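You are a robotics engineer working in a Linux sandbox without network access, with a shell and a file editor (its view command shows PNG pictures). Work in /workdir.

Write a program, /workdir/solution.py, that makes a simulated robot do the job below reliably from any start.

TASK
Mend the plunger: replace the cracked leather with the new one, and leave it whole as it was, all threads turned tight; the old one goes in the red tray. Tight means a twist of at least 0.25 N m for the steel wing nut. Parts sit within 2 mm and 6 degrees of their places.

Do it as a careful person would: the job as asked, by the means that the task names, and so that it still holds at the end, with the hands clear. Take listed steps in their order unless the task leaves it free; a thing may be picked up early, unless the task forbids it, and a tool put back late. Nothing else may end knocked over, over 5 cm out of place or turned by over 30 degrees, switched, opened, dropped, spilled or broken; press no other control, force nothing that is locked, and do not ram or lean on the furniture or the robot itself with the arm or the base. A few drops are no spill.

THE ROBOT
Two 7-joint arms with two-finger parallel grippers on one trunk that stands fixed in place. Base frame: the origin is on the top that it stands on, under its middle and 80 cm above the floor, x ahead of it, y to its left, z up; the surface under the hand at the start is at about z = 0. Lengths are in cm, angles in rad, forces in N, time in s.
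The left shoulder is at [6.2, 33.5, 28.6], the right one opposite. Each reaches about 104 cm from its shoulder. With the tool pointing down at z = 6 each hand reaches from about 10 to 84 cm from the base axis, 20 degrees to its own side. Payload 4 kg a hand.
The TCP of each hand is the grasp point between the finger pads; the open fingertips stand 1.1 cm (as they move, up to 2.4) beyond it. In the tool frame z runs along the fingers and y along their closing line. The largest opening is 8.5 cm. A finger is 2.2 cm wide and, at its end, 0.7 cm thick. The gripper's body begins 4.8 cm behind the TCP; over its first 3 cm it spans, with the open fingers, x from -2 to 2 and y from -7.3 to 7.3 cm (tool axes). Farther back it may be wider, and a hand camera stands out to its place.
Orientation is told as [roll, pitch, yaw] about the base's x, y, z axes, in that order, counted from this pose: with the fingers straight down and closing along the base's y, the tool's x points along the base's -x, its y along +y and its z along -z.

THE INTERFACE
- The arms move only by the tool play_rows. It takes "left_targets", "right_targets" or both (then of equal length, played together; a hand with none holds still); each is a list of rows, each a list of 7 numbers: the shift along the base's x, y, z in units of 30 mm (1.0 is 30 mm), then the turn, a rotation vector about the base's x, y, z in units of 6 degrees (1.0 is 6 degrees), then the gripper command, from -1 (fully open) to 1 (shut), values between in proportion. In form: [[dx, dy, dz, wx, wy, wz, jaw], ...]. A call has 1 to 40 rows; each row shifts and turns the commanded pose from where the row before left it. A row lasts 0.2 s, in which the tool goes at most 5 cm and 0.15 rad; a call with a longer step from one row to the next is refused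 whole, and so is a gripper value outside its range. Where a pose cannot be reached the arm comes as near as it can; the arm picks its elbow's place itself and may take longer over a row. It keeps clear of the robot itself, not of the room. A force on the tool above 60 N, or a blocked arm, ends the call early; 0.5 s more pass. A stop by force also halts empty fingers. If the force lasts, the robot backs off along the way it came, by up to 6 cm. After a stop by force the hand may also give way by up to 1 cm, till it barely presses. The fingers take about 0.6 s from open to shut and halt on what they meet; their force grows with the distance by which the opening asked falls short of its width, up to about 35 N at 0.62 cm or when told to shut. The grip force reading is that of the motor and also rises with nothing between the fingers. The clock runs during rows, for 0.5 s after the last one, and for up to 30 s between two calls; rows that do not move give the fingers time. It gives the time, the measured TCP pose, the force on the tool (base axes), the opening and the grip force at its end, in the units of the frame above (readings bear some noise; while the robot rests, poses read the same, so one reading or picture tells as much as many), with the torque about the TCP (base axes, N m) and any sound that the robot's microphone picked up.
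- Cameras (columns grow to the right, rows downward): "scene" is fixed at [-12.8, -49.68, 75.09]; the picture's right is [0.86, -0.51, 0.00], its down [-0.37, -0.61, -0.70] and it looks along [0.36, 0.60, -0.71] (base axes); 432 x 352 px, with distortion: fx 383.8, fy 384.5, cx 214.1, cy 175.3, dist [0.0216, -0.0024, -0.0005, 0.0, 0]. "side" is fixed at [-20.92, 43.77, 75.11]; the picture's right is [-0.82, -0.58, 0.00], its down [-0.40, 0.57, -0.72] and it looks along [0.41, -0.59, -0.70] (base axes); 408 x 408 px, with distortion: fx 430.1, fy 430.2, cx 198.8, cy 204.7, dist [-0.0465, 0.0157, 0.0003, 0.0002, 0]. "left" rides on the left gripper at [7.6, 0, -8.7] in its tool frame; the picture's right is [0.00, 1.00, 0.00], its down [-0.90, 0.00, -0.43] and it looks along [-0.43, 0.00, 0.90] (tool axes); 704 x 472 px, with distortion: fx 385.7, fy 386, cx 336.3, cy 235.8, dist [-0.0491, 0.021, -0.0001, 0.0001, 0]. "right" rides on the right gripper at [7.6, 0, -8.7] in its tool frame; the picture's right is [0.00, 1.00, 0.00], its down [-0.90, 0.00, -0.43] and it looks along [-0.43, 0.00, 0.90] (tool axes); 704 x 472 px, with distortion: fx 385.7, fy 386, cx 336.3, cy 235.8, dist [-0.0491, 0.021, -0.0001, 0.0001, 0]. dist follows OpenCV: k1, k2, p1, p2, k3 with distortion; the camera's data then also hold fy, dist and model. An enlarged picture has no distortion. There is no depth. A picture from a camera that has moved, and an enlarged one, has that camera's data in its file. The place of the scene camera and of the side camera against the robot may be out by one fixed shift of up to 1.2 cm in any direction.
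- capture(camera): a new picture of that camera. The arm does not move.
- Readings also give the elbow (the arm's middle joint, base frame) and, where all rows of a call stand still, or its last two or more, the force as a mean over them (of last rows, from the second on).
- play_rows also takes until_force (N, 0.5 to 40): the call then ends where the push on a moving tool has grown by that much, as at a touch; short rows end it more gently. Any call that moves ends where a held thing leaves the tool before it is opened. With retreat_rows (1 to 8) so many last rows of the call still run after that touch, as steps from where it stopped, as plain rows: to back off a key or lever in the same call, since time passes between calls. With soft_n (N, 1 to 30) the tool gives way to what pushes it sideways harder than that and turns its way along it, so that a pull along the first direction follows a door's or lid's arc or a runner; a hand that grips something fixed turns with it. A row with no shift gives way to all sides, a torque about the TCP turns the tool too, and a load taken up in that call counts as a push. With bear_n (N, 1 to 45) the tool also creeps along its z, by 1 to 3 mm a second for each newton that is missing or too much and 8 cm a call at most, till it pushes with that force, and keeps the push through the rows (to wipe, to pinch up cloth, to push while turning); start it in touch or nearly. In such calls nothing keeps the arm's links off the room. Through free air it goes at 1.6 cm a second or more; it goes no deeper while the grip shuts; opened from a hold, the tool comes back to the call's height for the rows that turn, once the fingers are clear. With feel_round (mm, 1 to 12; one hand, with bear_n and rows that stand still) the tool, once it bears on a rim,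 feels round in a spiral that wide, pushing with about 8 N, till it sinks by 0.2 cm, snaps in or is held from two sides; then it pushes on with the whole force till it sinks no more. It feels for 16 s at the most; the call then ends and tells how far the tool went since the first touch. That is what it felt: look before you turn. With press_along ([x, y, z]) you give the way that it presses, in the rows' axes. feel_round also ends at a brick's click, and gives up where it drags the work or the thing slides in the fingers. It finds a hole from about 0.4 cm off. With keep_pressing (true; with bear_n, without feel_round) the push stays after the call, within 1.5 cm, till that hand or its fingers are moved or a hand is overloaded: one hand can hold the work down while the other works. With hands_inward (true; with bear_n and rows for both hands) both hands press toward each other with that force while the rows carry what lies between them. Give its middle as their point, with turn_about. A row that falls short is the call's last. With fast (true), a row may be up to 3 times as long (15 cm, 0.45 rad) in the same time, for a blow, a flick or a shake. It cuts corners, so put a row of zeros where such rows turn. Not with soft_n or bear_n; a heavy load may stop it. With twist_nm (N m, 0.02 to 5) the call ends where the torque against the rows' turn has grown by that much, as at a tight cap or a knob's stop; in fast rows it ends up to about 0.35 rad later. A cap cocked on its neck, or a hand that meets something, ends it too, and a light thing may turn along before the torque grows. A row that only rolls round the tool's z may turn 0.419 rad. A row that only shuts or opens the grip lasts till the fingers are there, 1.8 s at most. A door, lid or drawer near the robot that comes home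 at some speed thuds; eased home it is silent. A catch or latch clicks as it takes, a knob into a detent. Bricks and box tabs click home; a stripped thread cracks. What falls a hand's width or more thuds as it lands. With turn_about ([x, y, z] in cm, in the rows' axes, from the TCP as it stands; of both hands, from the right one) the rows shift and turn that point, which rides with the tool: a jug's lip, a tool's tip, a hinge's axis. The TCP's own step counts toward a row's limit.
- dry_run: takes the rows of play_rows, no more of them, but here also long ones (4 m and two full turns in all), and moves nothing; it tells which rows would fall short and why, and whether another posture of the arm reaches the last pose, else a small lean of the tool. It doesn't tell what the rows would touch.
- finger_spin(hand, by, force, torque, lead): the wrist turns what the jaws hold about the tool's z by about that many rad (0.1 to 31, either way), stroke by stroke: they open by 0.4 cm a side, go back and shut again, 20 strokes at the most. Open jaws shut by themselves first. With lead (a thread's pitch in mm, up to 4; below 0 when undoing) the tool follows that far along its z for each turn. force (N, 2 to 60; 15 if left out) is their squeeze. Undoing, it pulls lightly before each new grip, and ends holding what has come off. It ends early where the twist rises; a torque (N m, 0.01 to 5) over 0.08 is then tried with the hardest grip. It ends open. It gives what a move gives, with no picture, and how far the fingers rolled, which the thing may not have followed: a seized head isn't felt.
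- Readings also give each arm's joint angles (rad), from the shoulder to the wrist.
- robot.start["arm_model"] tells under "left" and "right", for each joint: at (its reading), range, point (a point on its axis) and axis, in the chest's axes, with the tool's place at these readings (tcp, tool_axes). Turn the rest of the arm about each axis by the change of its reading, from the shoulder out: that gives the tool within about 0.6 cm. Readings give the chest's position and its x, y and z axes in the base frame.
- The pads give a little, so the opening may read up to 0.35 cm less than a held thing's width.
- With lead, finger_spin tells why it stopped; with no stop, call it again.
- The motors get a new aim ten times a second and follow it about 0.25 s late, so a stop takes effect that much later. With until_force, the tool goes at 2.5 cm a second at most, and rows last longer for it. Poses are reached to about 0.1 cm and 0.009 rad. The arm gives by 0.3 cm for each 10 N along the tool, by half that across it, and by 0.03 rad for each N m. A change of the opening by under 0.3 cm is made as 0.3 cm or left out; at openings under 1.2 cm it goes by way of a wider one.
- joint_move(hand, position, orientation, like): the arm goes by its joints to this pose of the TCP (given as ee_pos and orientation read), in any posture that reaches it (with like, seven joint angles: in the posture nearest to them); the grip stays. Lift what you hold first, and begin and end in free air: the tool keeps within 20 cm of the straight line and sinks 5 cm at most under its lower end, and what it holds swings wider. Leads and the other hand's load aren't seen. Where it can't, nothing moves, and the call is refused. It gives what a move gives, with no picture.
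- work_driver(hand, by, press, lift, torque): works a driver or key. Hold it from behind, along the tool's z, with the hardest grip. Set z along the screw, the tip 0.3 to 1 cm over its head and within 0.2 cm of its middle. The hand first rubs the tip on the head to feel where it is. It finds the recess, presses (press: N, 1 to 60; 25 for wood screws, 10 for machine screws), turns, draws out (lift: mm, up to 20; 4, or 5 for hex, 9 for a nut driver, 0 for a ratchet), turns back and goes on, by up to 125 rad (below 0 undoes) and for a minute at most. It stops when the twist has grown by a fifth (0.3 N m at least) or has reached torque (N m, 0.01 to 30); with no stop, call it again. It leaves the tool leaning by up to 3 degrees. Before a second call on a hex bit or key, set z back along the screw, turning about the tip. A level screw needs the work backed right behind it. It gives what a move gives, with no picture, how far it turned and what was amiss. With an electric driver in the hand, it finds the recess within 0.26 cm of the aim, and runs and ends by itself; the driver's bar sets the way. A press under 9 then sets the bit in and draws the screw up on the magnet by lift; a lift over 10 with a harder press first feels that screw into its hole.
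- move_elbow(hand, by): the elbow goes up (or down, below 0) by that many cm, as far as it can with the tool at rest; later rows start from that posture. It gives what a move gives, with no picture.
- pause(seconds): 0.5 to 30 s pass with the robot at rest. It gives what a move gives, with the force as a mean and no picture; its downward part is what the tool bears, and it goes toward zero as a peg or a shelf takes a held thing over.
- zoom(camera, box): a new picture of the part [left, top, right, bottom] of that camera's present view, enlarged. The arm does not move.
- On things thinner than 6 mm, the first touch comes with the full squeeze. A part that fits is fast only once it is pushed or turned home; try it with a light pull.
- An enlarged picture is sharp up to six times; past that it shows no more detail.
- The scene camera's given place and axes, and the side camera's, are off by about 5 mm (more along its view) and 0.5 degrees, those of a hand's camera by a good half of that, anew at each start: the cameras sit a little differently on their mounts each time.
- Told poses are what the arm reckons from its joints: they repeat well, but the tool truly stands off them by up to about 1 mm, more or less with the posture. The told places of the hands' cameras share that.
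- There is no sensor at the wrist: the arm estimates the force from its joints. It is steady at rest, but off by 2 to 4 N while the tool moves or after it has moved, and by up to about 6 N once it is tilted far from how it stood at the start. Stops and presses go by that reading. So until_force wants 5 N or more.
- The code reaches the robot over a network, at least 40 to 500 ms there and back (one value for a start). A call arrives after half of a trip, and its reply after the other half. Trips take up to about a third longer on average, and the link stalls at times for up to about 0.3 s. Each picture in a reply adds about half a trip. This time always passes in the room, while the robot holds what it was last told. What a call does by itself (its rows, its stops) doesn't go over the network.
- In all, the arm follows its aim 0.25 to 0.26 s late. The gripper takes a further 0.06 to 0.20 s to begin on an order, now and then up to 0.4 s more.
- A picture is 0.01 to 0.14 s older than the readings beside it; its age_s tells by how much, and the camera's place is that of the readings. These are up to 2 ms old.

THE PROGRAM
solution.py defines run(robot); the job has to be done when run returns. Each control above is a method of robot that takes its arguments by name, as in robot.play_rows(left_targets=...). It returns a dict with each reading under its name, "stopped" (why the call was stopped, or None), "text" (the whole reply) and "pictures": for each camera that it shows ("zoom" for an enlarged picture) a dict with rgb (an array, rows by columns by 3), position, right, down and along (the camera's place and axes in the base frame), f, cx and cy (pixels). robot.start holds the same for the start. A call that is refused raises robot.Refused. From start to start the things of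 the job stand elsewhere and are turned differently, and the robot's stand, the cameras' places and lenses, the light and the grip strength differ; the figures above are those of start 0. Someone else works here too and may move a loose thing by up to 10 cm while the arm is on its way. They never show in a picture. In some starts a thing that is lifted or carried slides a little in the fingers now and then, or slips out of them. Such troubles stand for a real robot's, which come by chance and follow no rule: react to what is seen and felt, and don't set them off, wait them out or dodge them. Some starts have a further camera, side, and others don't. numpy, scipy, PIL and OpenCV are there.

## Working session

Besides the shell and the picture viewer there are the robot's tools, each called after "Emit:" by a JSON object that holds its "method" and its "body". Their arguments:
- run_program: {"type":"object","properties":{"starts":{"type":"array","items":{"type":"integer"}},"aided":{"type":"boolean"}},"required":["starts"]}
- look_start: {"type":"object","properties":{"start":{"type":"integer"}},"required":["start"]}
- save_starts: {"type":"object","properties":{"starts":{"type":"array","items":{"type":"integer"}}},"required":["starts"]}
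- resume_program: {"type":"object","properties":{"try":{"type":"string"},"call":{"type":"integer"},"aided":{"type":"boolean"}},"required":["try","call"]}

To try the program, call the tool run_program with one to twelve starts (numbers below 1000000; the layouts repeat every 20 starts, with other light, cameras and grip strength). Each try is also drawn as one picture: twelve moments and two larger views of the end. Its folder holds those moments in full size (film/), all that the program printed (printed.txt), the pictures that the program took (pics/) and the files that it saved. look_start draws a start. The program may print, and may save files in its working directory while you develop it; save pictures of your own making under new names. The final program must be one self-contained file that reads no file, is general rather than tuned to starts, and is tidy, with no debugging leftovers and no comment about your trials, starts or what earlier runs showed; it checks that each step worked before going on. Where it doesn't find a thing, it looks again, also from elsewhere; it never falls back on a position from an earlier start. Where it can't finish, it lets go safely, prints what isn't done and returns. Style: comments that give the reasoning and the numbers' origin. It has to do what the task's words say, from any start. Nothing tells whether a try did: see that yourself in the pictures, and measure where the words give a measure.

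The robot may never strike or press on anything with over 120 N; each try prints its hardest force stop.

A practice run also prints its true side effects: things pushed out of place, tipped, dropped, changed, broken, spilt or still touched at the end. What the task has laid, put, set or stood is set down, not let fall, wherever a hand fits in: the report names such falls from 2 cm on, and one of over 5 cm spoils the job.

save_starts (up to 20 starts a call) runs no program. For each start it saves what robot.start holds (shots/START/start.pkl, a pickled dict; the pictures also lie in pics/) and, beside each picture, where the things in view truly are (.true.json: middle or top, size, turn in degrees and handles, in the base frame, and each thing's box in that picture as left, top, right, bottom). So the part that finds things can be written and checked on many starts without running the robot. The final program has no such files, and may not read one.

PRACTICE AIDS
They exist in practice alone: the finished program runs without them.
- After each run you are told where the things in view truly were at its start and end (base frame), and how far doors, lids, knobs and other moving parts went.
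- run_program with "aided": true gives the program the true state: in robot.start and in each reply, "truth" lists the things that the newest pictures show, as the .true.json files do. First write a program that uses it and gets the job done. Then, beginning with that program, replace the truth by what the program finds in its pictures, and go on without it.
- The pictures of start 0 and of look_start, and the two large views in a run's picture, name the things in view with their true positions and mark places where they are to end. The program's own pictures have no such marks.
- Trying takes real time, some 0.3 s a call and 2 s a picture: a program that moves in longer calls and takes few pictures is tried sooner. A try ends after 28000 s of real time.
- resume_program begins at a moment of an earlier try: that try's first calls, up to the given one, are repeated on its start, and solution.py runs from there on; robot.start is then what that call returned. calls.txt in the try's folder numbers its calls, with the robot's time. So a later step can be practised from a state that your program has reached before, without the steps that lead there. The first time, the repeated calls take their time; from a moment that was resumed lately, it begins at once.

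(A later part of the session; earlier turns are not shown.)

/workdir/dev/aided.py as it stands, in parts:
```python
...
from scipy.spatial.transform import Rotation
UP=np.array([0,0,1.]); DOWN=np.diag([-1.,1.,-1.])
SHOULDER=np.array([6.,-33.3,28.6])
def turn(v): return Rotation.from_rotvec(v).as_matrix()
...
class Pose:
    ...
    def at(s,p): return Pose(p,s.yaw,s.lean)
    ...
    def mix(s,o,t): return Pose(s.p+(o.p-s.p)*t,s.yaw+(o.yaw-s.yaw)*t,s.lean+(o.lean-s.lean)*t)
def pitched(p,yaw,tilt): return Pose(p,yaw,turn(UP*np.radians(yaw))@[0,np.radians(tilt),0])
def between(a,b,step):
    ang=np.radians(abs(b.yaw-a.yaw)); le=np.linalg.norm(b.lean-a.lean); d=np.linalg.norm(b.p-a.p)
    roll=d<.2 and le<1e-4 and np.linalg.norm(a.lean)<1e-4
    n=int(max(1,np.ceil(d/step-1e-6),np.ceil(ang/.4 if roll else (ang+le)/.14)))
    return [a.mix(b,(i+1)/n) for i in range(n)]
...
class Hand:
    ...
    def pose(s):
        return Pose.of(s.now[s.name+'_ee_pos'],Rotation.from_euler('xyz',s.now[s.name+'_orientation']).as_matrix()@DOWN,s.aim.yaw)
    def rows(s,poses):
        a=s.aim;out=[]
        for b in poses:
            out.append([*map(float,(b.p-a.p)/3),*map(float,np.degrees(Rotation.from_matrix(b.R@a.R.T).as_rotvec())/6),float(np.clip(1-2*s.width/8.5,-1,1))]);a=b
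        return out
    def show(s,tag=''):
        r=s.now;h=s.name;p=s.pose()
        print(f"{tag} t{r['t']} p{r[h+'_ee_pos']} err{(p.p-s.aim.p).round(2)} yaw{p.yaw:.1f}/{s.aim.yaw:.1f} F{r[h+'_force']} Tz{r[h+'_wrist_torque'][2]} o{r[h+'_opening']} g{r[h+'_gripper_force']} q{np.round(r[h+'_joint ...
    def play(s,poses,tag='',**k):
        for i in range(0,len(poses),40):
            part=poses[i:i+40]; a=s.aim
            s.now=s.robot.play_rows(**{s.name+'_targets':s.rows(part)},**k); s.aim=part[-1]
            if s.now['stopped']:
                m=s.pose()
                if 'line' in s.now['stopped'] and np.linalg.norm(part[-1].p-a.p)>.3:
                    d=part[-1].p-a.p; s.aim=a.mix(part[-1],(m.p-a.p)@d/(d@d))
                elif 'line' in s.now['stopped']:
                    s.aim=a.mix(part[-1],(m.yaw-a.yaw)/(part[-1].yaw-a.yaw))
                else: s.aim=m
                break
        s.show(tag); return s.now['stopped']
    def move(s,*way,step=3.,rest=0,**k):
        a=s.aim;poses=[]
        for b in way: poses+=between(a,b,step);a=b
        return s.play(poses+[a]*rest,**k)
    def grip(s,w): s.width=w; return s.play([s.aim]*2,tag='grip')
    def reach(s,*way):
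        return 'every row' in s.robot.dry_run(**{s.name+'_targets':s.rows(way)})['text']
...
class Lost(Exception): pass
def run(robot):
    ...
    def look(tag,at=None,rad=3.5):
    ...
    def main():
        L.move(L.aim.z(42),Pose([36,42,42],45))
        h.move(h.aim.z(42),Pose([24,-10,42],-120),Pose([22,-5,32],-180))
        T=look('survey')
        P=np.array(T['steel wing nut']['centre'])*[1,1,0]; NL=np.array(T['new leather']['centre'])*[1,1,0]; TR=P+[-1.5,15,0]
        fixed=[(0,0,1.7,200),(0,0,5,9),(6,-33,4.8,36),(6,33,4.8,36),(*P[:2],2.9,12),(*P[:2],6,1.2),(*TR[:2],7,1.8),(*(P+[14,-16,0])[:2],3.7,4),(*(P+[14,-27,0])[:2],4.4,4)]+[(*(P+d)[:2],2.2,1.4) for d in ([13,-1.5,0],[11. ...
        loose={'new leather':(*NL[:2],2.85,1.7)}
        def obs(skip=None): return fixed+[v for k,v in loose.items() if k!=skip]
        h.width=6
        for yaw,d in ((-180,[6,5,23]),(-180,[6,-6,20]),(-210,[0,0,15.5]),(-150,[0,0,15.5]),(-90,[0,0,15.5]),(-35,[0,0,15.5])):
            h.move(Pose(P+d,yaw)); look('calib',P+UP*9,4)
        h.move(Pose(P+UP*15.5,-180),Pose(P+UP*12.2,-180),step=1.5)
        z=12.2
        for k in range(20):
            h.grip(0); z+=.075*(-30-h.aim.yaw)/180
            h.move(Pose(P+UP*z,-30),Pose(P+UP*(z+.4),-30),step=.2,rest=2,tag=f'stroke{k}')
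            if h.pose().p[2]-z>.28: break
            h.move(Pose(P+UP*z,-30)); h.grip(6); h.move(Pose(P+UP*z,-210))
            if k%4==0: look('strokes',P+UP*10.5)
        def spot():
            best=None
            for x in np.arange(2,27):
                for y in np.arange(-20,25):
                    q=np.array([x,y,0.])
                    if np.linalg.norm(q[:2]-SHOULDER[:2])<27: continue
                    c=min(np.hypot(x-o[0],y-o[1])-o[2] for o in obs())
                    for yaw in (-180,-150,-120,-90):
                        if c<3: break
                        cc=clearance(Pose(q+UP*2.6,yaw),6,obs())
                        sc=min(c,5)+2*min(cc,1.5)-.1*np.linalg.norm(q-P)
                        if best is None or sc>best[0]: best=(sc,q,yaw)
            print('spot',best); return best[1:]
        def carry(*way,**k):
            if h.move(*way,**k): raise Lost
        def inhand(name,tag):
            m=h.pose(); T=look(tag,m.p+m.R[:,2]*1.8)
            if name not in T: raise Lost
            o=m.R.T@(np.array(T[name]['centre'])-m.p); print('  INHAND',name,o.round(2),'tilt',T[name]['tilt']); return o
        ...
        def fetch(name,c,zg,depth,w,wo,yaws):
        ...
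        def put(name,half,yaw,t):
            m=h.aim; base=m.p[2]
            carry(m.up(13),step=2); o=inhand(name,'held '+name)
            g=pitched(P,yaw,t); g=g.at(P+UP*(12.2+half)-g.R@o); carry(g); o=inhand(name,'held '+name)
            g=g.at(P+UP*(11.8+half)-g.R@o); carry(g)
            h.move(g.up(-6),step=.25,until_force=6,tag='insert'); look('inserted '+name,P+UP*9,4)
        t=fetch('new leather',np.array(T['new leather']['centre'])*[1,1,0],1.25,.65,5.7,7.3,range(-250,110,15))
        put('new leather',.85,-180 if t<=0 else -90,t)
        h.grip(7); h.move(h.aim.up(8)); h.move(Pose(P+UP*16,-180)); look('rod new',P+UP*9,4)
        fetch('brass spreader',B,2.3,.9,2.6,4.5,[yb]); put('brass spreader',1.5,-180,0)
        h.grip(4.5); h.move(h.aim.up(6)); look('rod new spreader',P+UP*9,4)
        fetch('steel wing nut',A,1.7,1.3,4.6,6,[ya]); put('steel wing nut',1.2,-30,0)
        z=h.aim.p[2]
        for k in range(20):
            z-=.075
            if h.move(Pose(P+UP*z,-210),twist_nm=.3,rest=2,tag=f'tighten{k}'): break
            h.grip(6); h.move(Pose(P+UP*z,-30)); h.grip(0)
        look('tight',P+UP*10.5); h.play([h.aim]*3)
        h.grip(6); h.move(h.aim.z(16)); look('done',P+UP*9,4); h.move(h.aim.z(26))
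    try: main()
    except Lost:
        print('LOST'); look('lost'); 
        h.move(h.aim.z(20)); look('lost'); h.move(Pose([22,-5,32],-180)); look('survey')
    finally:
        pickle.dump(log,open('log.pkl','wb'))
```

View /workdir/pics/m1.png

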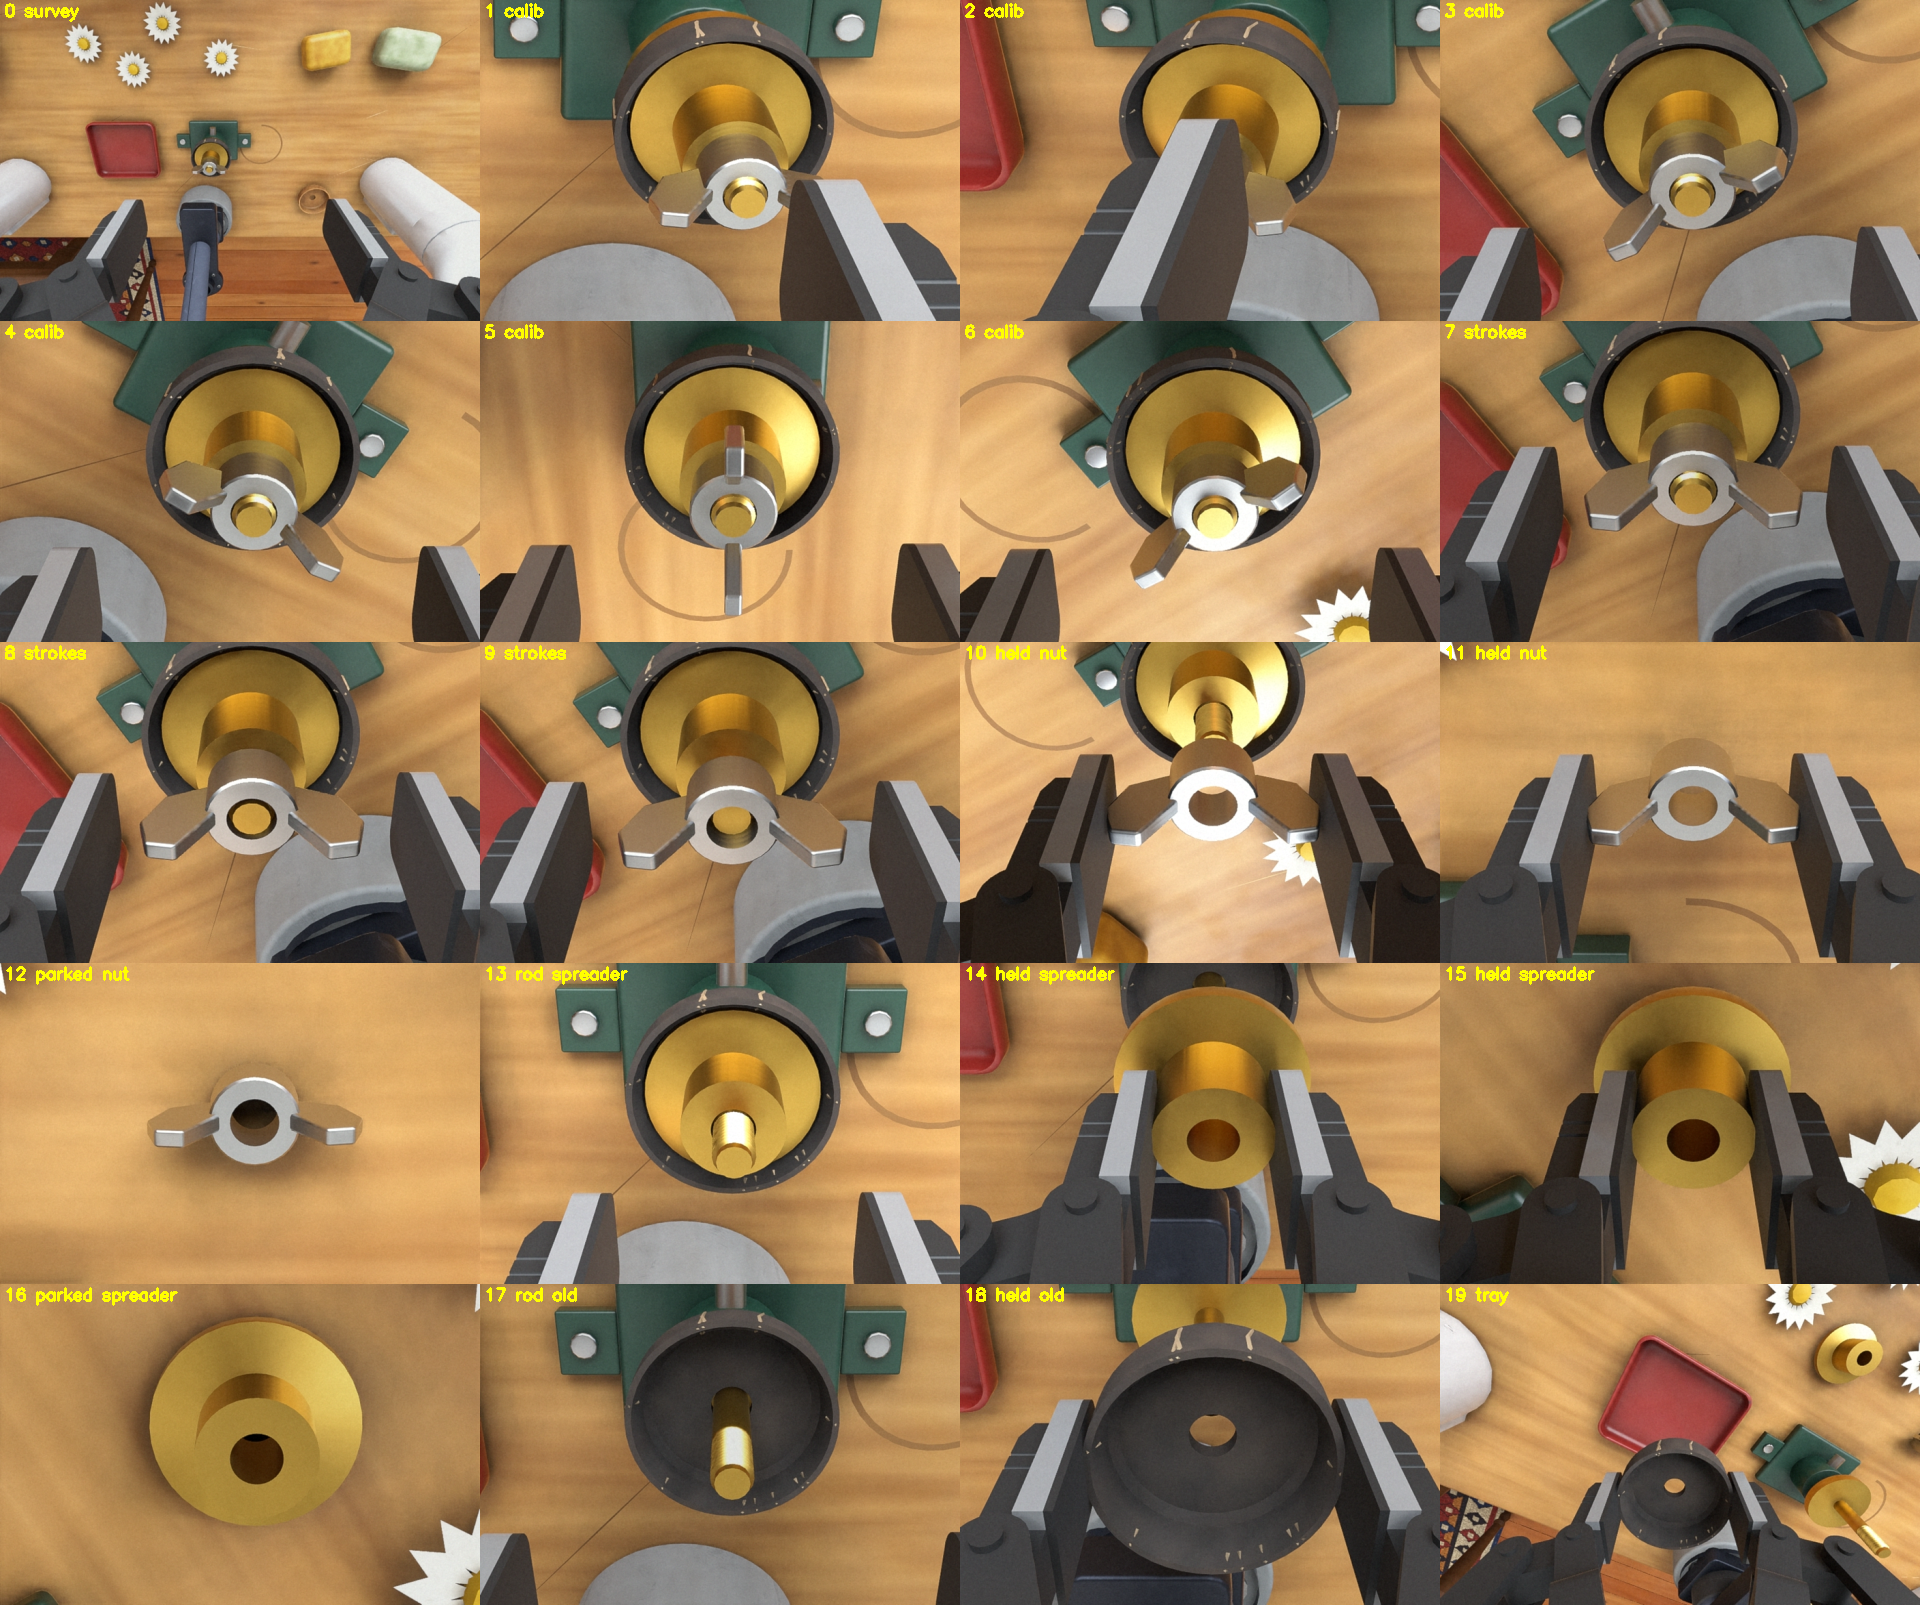

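View /workdir/pics/m2.png

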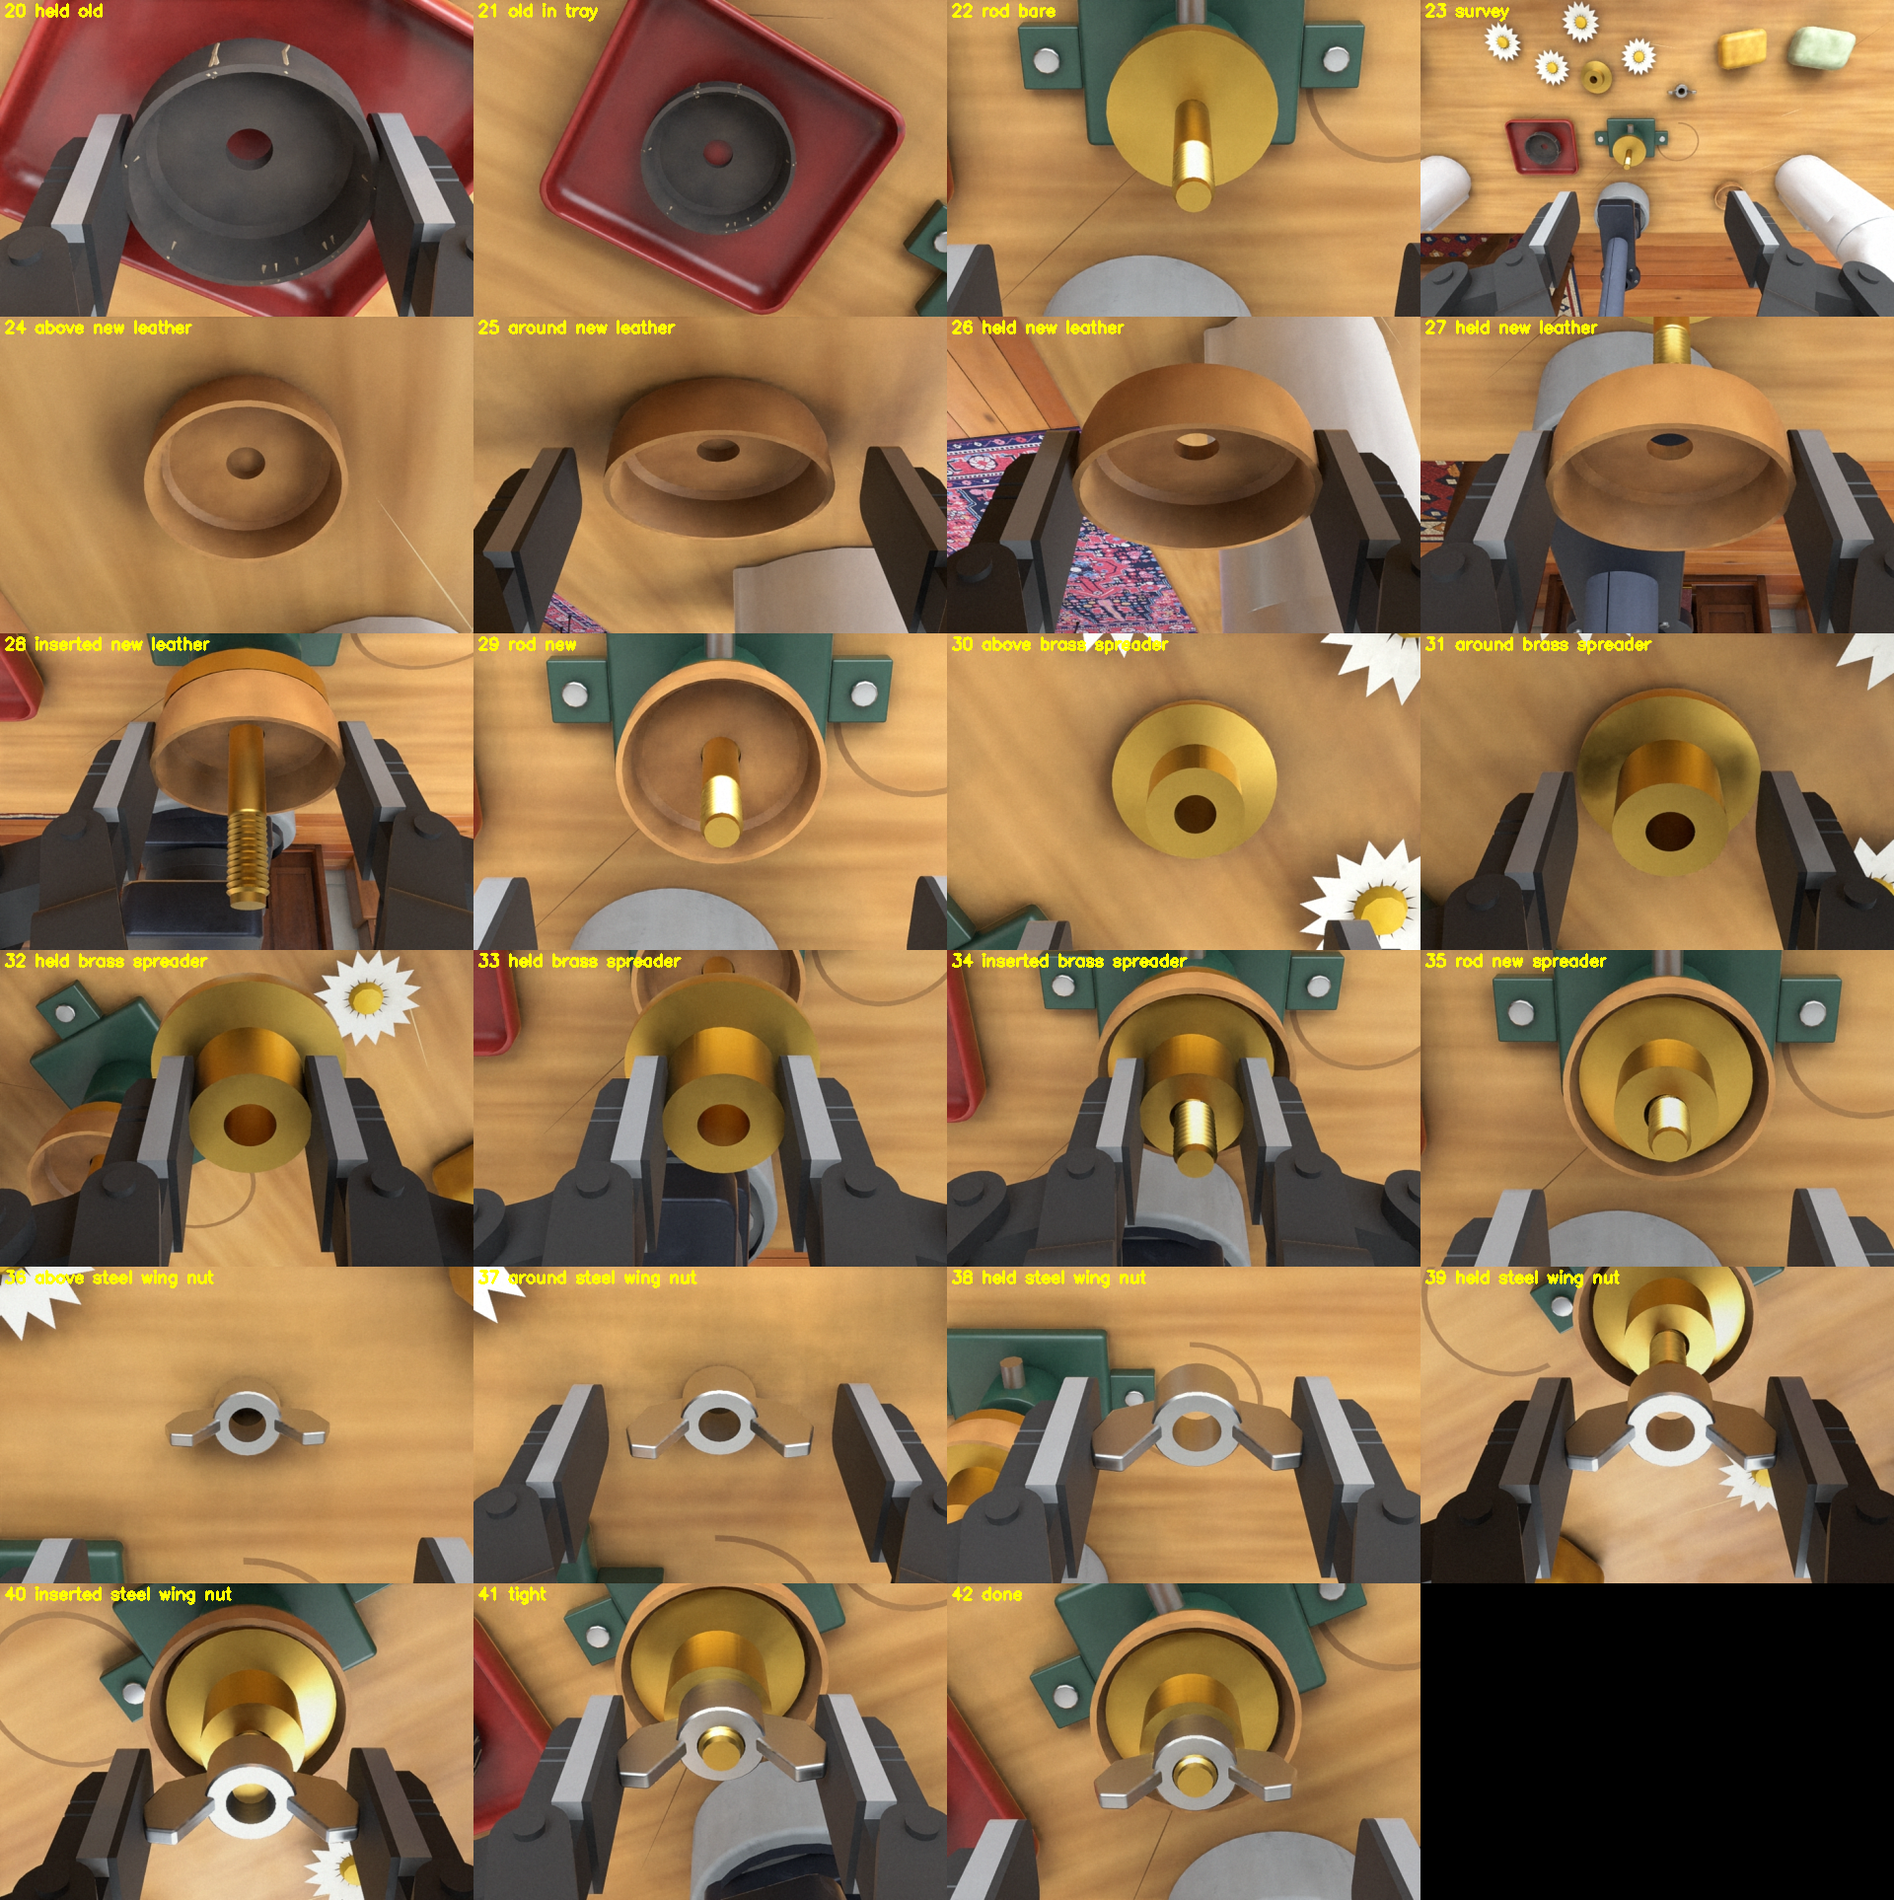

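```bash
cd /workdir && python - <<'E'
s=open('dev/aided.py').read()
# rows may carry a width
s=s.replace("""        for b in poses:
            out.append(""","""        for b in poses:
            if not isinstance(b,Pose): s.width=b; b=a
            out.append(""")
s=s.replace("s.aim=part[-1]\n            if s.now['stopped']:","part=[a]+[q for q in part if isinstance(q,Pose)]; s.aim=part[-1]\n            if s.now['stopped']:")
s=s.replace("""        for b in way: poses+=between(a,b,step);a=b
""","""        for b in way:
            if isinstance(b,Pose): poses+=between(a,b,step);a=b
            else: poses.append(b)
""")
s=s.replace("def grip(s,w): s.width=w; return s.play([s.aim]*2,tag='grip')","def grip(s,w): return s.play([w],tag='grip')")
s=s.replace(""" q{np.round(r[h+'_joint angles'],1).tolist()}",""","""",""")
s=s.replace("""h.move(h.aim.z(42),Pose([24,-10,42],-120),Pose([22,-5,32],-180))
        T=look('survey')""","""h.width=0; h.move(h.aim.z(42),Pose([24,-10,42],-120),Pose([22,-5,32],-180))
        T=look('survey'); h.move(Pose([17,-10,32],-180)); T={**T,**look('survey')}""")
a=s.index("        for yaw,d in ((-180,[6,5,23])"); b=s.index("        def spot():")
s=s[:a]+"""        for yaw,d in ((-180,[1,0,22]),(-210,[0,0,15.5]),(-150,[0,0,15.5]),(-35,[0,0,15.5]),(-90,[0,0,15.5])):
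            h.move(Pose(P+d,yaw)); look('calib',P+UP*9,4)
        z=12.3; h.move(Pose(P+UP*z,-90),step=1.5)
        for k in range(20):
            z0=z; z+=.075*(-30-(-210 if k else -90))/180
            h.move(*([Pose(P+UP*z0,-30),6,Pose(P+UP*z0,-210)] if k else []),0,Pose(P+UP*z,-30),Pose(P+UP*(z+.35),-30),step=.2,rest=2,tag=f'stroke{k}')
            if h.pose().p[2]-z>.25: break
            if k%6==0: look('strokes',P+UP*10.5)
"""+s[b:]
s=s.replace("""            g=pitched(P,yaw,t); g=g.at(P+UP*(12.2+half)-g.R@o); carry(g); o=inhand(name,'held '+name)
""","""            g=pitched(P,yaw,t); g=g.at(P+UP*(13.2+half)-g.R@o); carry(g.at(g.p-turn(UP*np.radians(yaw))@[-4,0,0])); look('hover '+name,P+UP*9,4); o=inhand(name,'held '+name)
""")
s=s.replace("fetch('steel wing nut',A,1.7,1.3,4.6,6,[ya]); put('steel wing nut',1.2,-30,0)","fetch('steel wing nut',A,1.0,.7,2.0,4,[ya]); put('steel wing nut',1.2,-35,0)")
a=s.index("        z=h.aim.p[2]\n        for k in range(20):\n            z-=.075"); b=s.index("        look('tight'")
s=s[:a]+"""        z=h.aim.p[2]+.1
        for k in range(20):
            if k: h.move(6,Pose(P+UP*z,-30),0)
            z-=.075; a=h.aim; b=Pose(P+UP*z,-210)
            if h.play([a.mix(b,(i+1)/20) for i in range(20)],twist_nm=.3,tag=f'tighten{k}') or h.now['right_wrist_torque'][2]>.3: break
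        for k in range(12):
            if h.now['right_wrist_torque'][2]>.6: break
            h.play([Pose(h.aim.p,h.aim.yaw-4)]*2,tag='snug')
"""+s[b:]
s=s.replace("look('tight',P+UP*10.5); h.play([h.aim]*3)","look('tight',P+UP*10.5)")
s=s.replace("""        print('LOST'); look('lost'); 
        h.move(h.aim.z(20)); look('lost'); h.move(Pose([22,-5,32],-180)); look('survey')""","""        print('LOST'); look('lost'); 
        h.width=6; h.move(h.aim.z(24)); look('lost'); h.move(Pose([22,-5,32],-180)); T=look('survey')
        for n in ('new leather','cracked leather','brass spreader','steel wing nut'):
            if n in T: look('lost '+n,np.array(T[n]['centre']),4)""")
s=s.replace("pickle.dump(log,open('log.pkl','wb'))","pickle.dump(log,open('log.pkl','wb')); open('steps.txt','w').write(OUT.getvalue())")
s=s.replace("UP=np.array([0,0,1.]);","import io,builtins\nOUT=io.StringIO()\ndef print(*a):\n    builtins.print(*a,file=OUT)\n    if str(a[0]).startswith(('LOST','MOVED','unreach')): builtins.print(*a)\nUP=np.array([0,0,1.]);",1)
open('dev/aided2.py','w').write(s); open('solution.py','w').write(s)
E
python -c "import solution"
```

```text
(no output)
```

Emit:
{"method": "run_program", "body": {"starts": [3,8], "aided": true}}

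```text
start 3: the program ran to its end; ended at 129 s after 43 calls; force stops 0; side effects: none; picture: runs/012_start3/film.png
truly, at the start (base frame, cm): new leather middle [10.6, -15.7, 0.9], turned -114.0 degrees; brass spreader middle [14.0, -2.0, 8.1], turned -90.0 degrees; steel wing nut middle [14.0, -2.0, 10.8], turned -90.0 degrees; cracked leather middle [14.0, -2.0, 7.1], turned -90.0 degrees; scrap tray top [12.5, 13.0, 0.4], turned -90.0 degrees; flower press crank middle [43.0, 6.0, 28.4], turned to 0.0 degrees (shut 0.0, open 1800.0); flower press platen middle [49.0, 6.0, 11.5], slid to 0.0 (shut 0.0, open 8.6); daisy head middle [31.5, 4.5, 0.7], turned -10.0 degrees; daisy head middle [29.0, 16.0, 0.7], turned -90.0 degrees; daisy head middle [25.5, 9.5, 0.7], turned -50.0 degrees; daisy head middle [27.0, -3.5, 0.7], turned 30.0 degrees; 20 gram weight middle [41.0, -23.0, 1.0], turned -90.0 degrees; 20 gram weight middle [41.0, -28.5, 1.0], turned -90.0 degrees; olive soap cake middle [28.0, -29.0, 2.0], turned -98.0 degrees; 50 gram weight middle [41.0, -34.0, 1.4], turned -90.0 degrees; beeswax block middle [28.0, -18.0, 1.9], turned -80.0 degrees
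truly, at the end (base frame, cm): new leather middle [10.6, -15.7, 0.9], turned -114.0 degrees; brass spreader middle [14.0, -2.0, 8.1], turned -90.0 degrees; steel wing nut middle [20.5, -8.6, 1.2], turned -109.0 degrees; cracked leather middle [14.0, -2.0, 7.1], turned -90.0 degrees; scrap tray top [12.5, 13.0, 0.4], turned -90.0 degrees; flower press crank middle [43.0, 6.0, 28.4], turned to 0.0 degrees (shut 0.0, open 1800.0); daisy head middle [27.0, -3.5, 0.7], turned 30.0 degrees; beeswax block middle [28.0, -18.0, 1.9], turned -80.0 degrees; daisy head middle [31.5, 4.5, 0.7], turned -10.0 degrees; daisy head middle [25.5, 9.5, 0.7], turned -50.0 degrees; flower press platen middle [49.0, 6.0, 11.5], slid to 0.0 (shut 0.0, open 8.6); red tray middle [12.5, 13.0, 0.9], turned -90.0 degrees; daisy head middle [29.0, 16.0, 0.7], turned -90.0 degrees; olive soap cake middle [28.0, -29.0, 2.0], turned -98.0 degrees; 20 gram weight middle [41.0, -23.0, 1.0], turned -90.0 degrees; kernel dish middle [31.0, 35.0, 2.1], turned -90.0 degrees
truly, parts that move: flower press crank turns from 0 (shut) to 1800 (open) degrees: 0 at the start, 0 to 0 on the way, 0 at the end; flower press platen slides from 0 (shut) to 86 (open) mm: 0 at the start, 0 to 0 on the way, 0 at the end
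LOST

start 8: the program ran to its end; ended at 365 s after 160 calls; force stops 0; side effects: none; picture: runs/012_start8/film.png
truly, at the start (base frame, cm): new leather middle [11.3, -17.0, 0.9], turned 95.0 degrees; brass spreader middle [9.0, 3.0, 8.1], turned -90.0 degrees; steel wing nut middle [9.0, 3.0, 10.8], turned -90.0 degrees; cracked leather middle [9.0, 3.0, 7.1], turned -90.0 degrees; scrap tray top [7.5, 18.0, 0.4], turned -90.0 degrees; flower press crank middle [38.1, 11.0, 28.4], turned to 0.0 degrees (shut 0.0, open 1800.0); flower press platen middle [44.0, 11.0, 11.5], slid to 0.0 (shut 0.0, open 8.6); 20 gram weight middle [36.0, -18.0, 1.0], turned -90.0 degrees; 20 gram weight middle [36.0, -23.5, 1.0], turned -90.0 degrees; beeswax block middle [23.0, -13.0, 1.9], turned -80.0 degrees; 50 gram weight middle [36.0, -29.0, 1.4], turned -90.0 degrees; walnut middle [41.0, 35.0, 1.4], turned 110.0 degrees; olive soap cake middle [23.0, -24.0, 2.0], turned -98.0 degrees; daisy head middle [22.0, 1.5, 0.7], turned 30.0 degrees; 100 gram weight middle [36.0, -34.5, 1.8], turned -90.0 degrees; daisy head middle [24.0, 21.0, 0.7], turned -90.0 degrees
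truly, at the end (base frame, cm): new leather middle [9.0, 3.1, 7.0], turned 31.0 degrees; brass spreader middle [9.1, 3.0, 8.1], turned -90.0 degrees; steel wing nut middle [9.0, 3.0, 10.8], turned -84.0 degrees; cracked leather middle [7.6, 18.0, 1.3], turned -60.0 degrees; scrap tray top [7.5, 18.0, 0.4], turned -90.0 degrees; daisy head middle [22.0, 1.5, 0.7], turned 30.0 degrees; red tray middle [7.5, 18.0, 0.9], turned -90.0 degrees; nutcracker lever middle [48.9, 59.0, 20.8], turned to 0.0 degrees (shut 0.0, open 93.0); daisy head middle [20.5, 14.5, 0.7], turned -50.0 degrees; flower press crank middle [38.1, 11.0, 28.4], turned to 0.0 degrees (shut 0.0, open 1800.0); daisy head middle [26.5, 9.5, 0.7], turned -10.0 degrees; beeswax block middle [23.0, -13.0, 1.9], turned -80.0 degrees; daisy head middle [24.0, 21.0, 0.7], turned -90.0 degrees; olive soap cake middle [23.0, -24.0, 2.0], turned -98.0 degrees; flower press platen middle [44.0, 11.0, 11.5], slid to 0.0 (shut 0.0, open 8.6); walnut middle [41.0, 42.0, 1.4], turned 70.0 degrees
truly, parts that move: flower press crank turns from 0 (shut) to 1800 (open) degrees: 0 at the start, 0 to 0 on the way, 0 at the end; flower press platen slides from 0 (shut) to 86 (open) mm: 0 at the start, 0 to 0 on the way, 0 at the end; nutcracker lever turns from 0 (shut) to 93 (open) degrees: 0 at the start, 0 to 0 on the way, 0 at the end
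```

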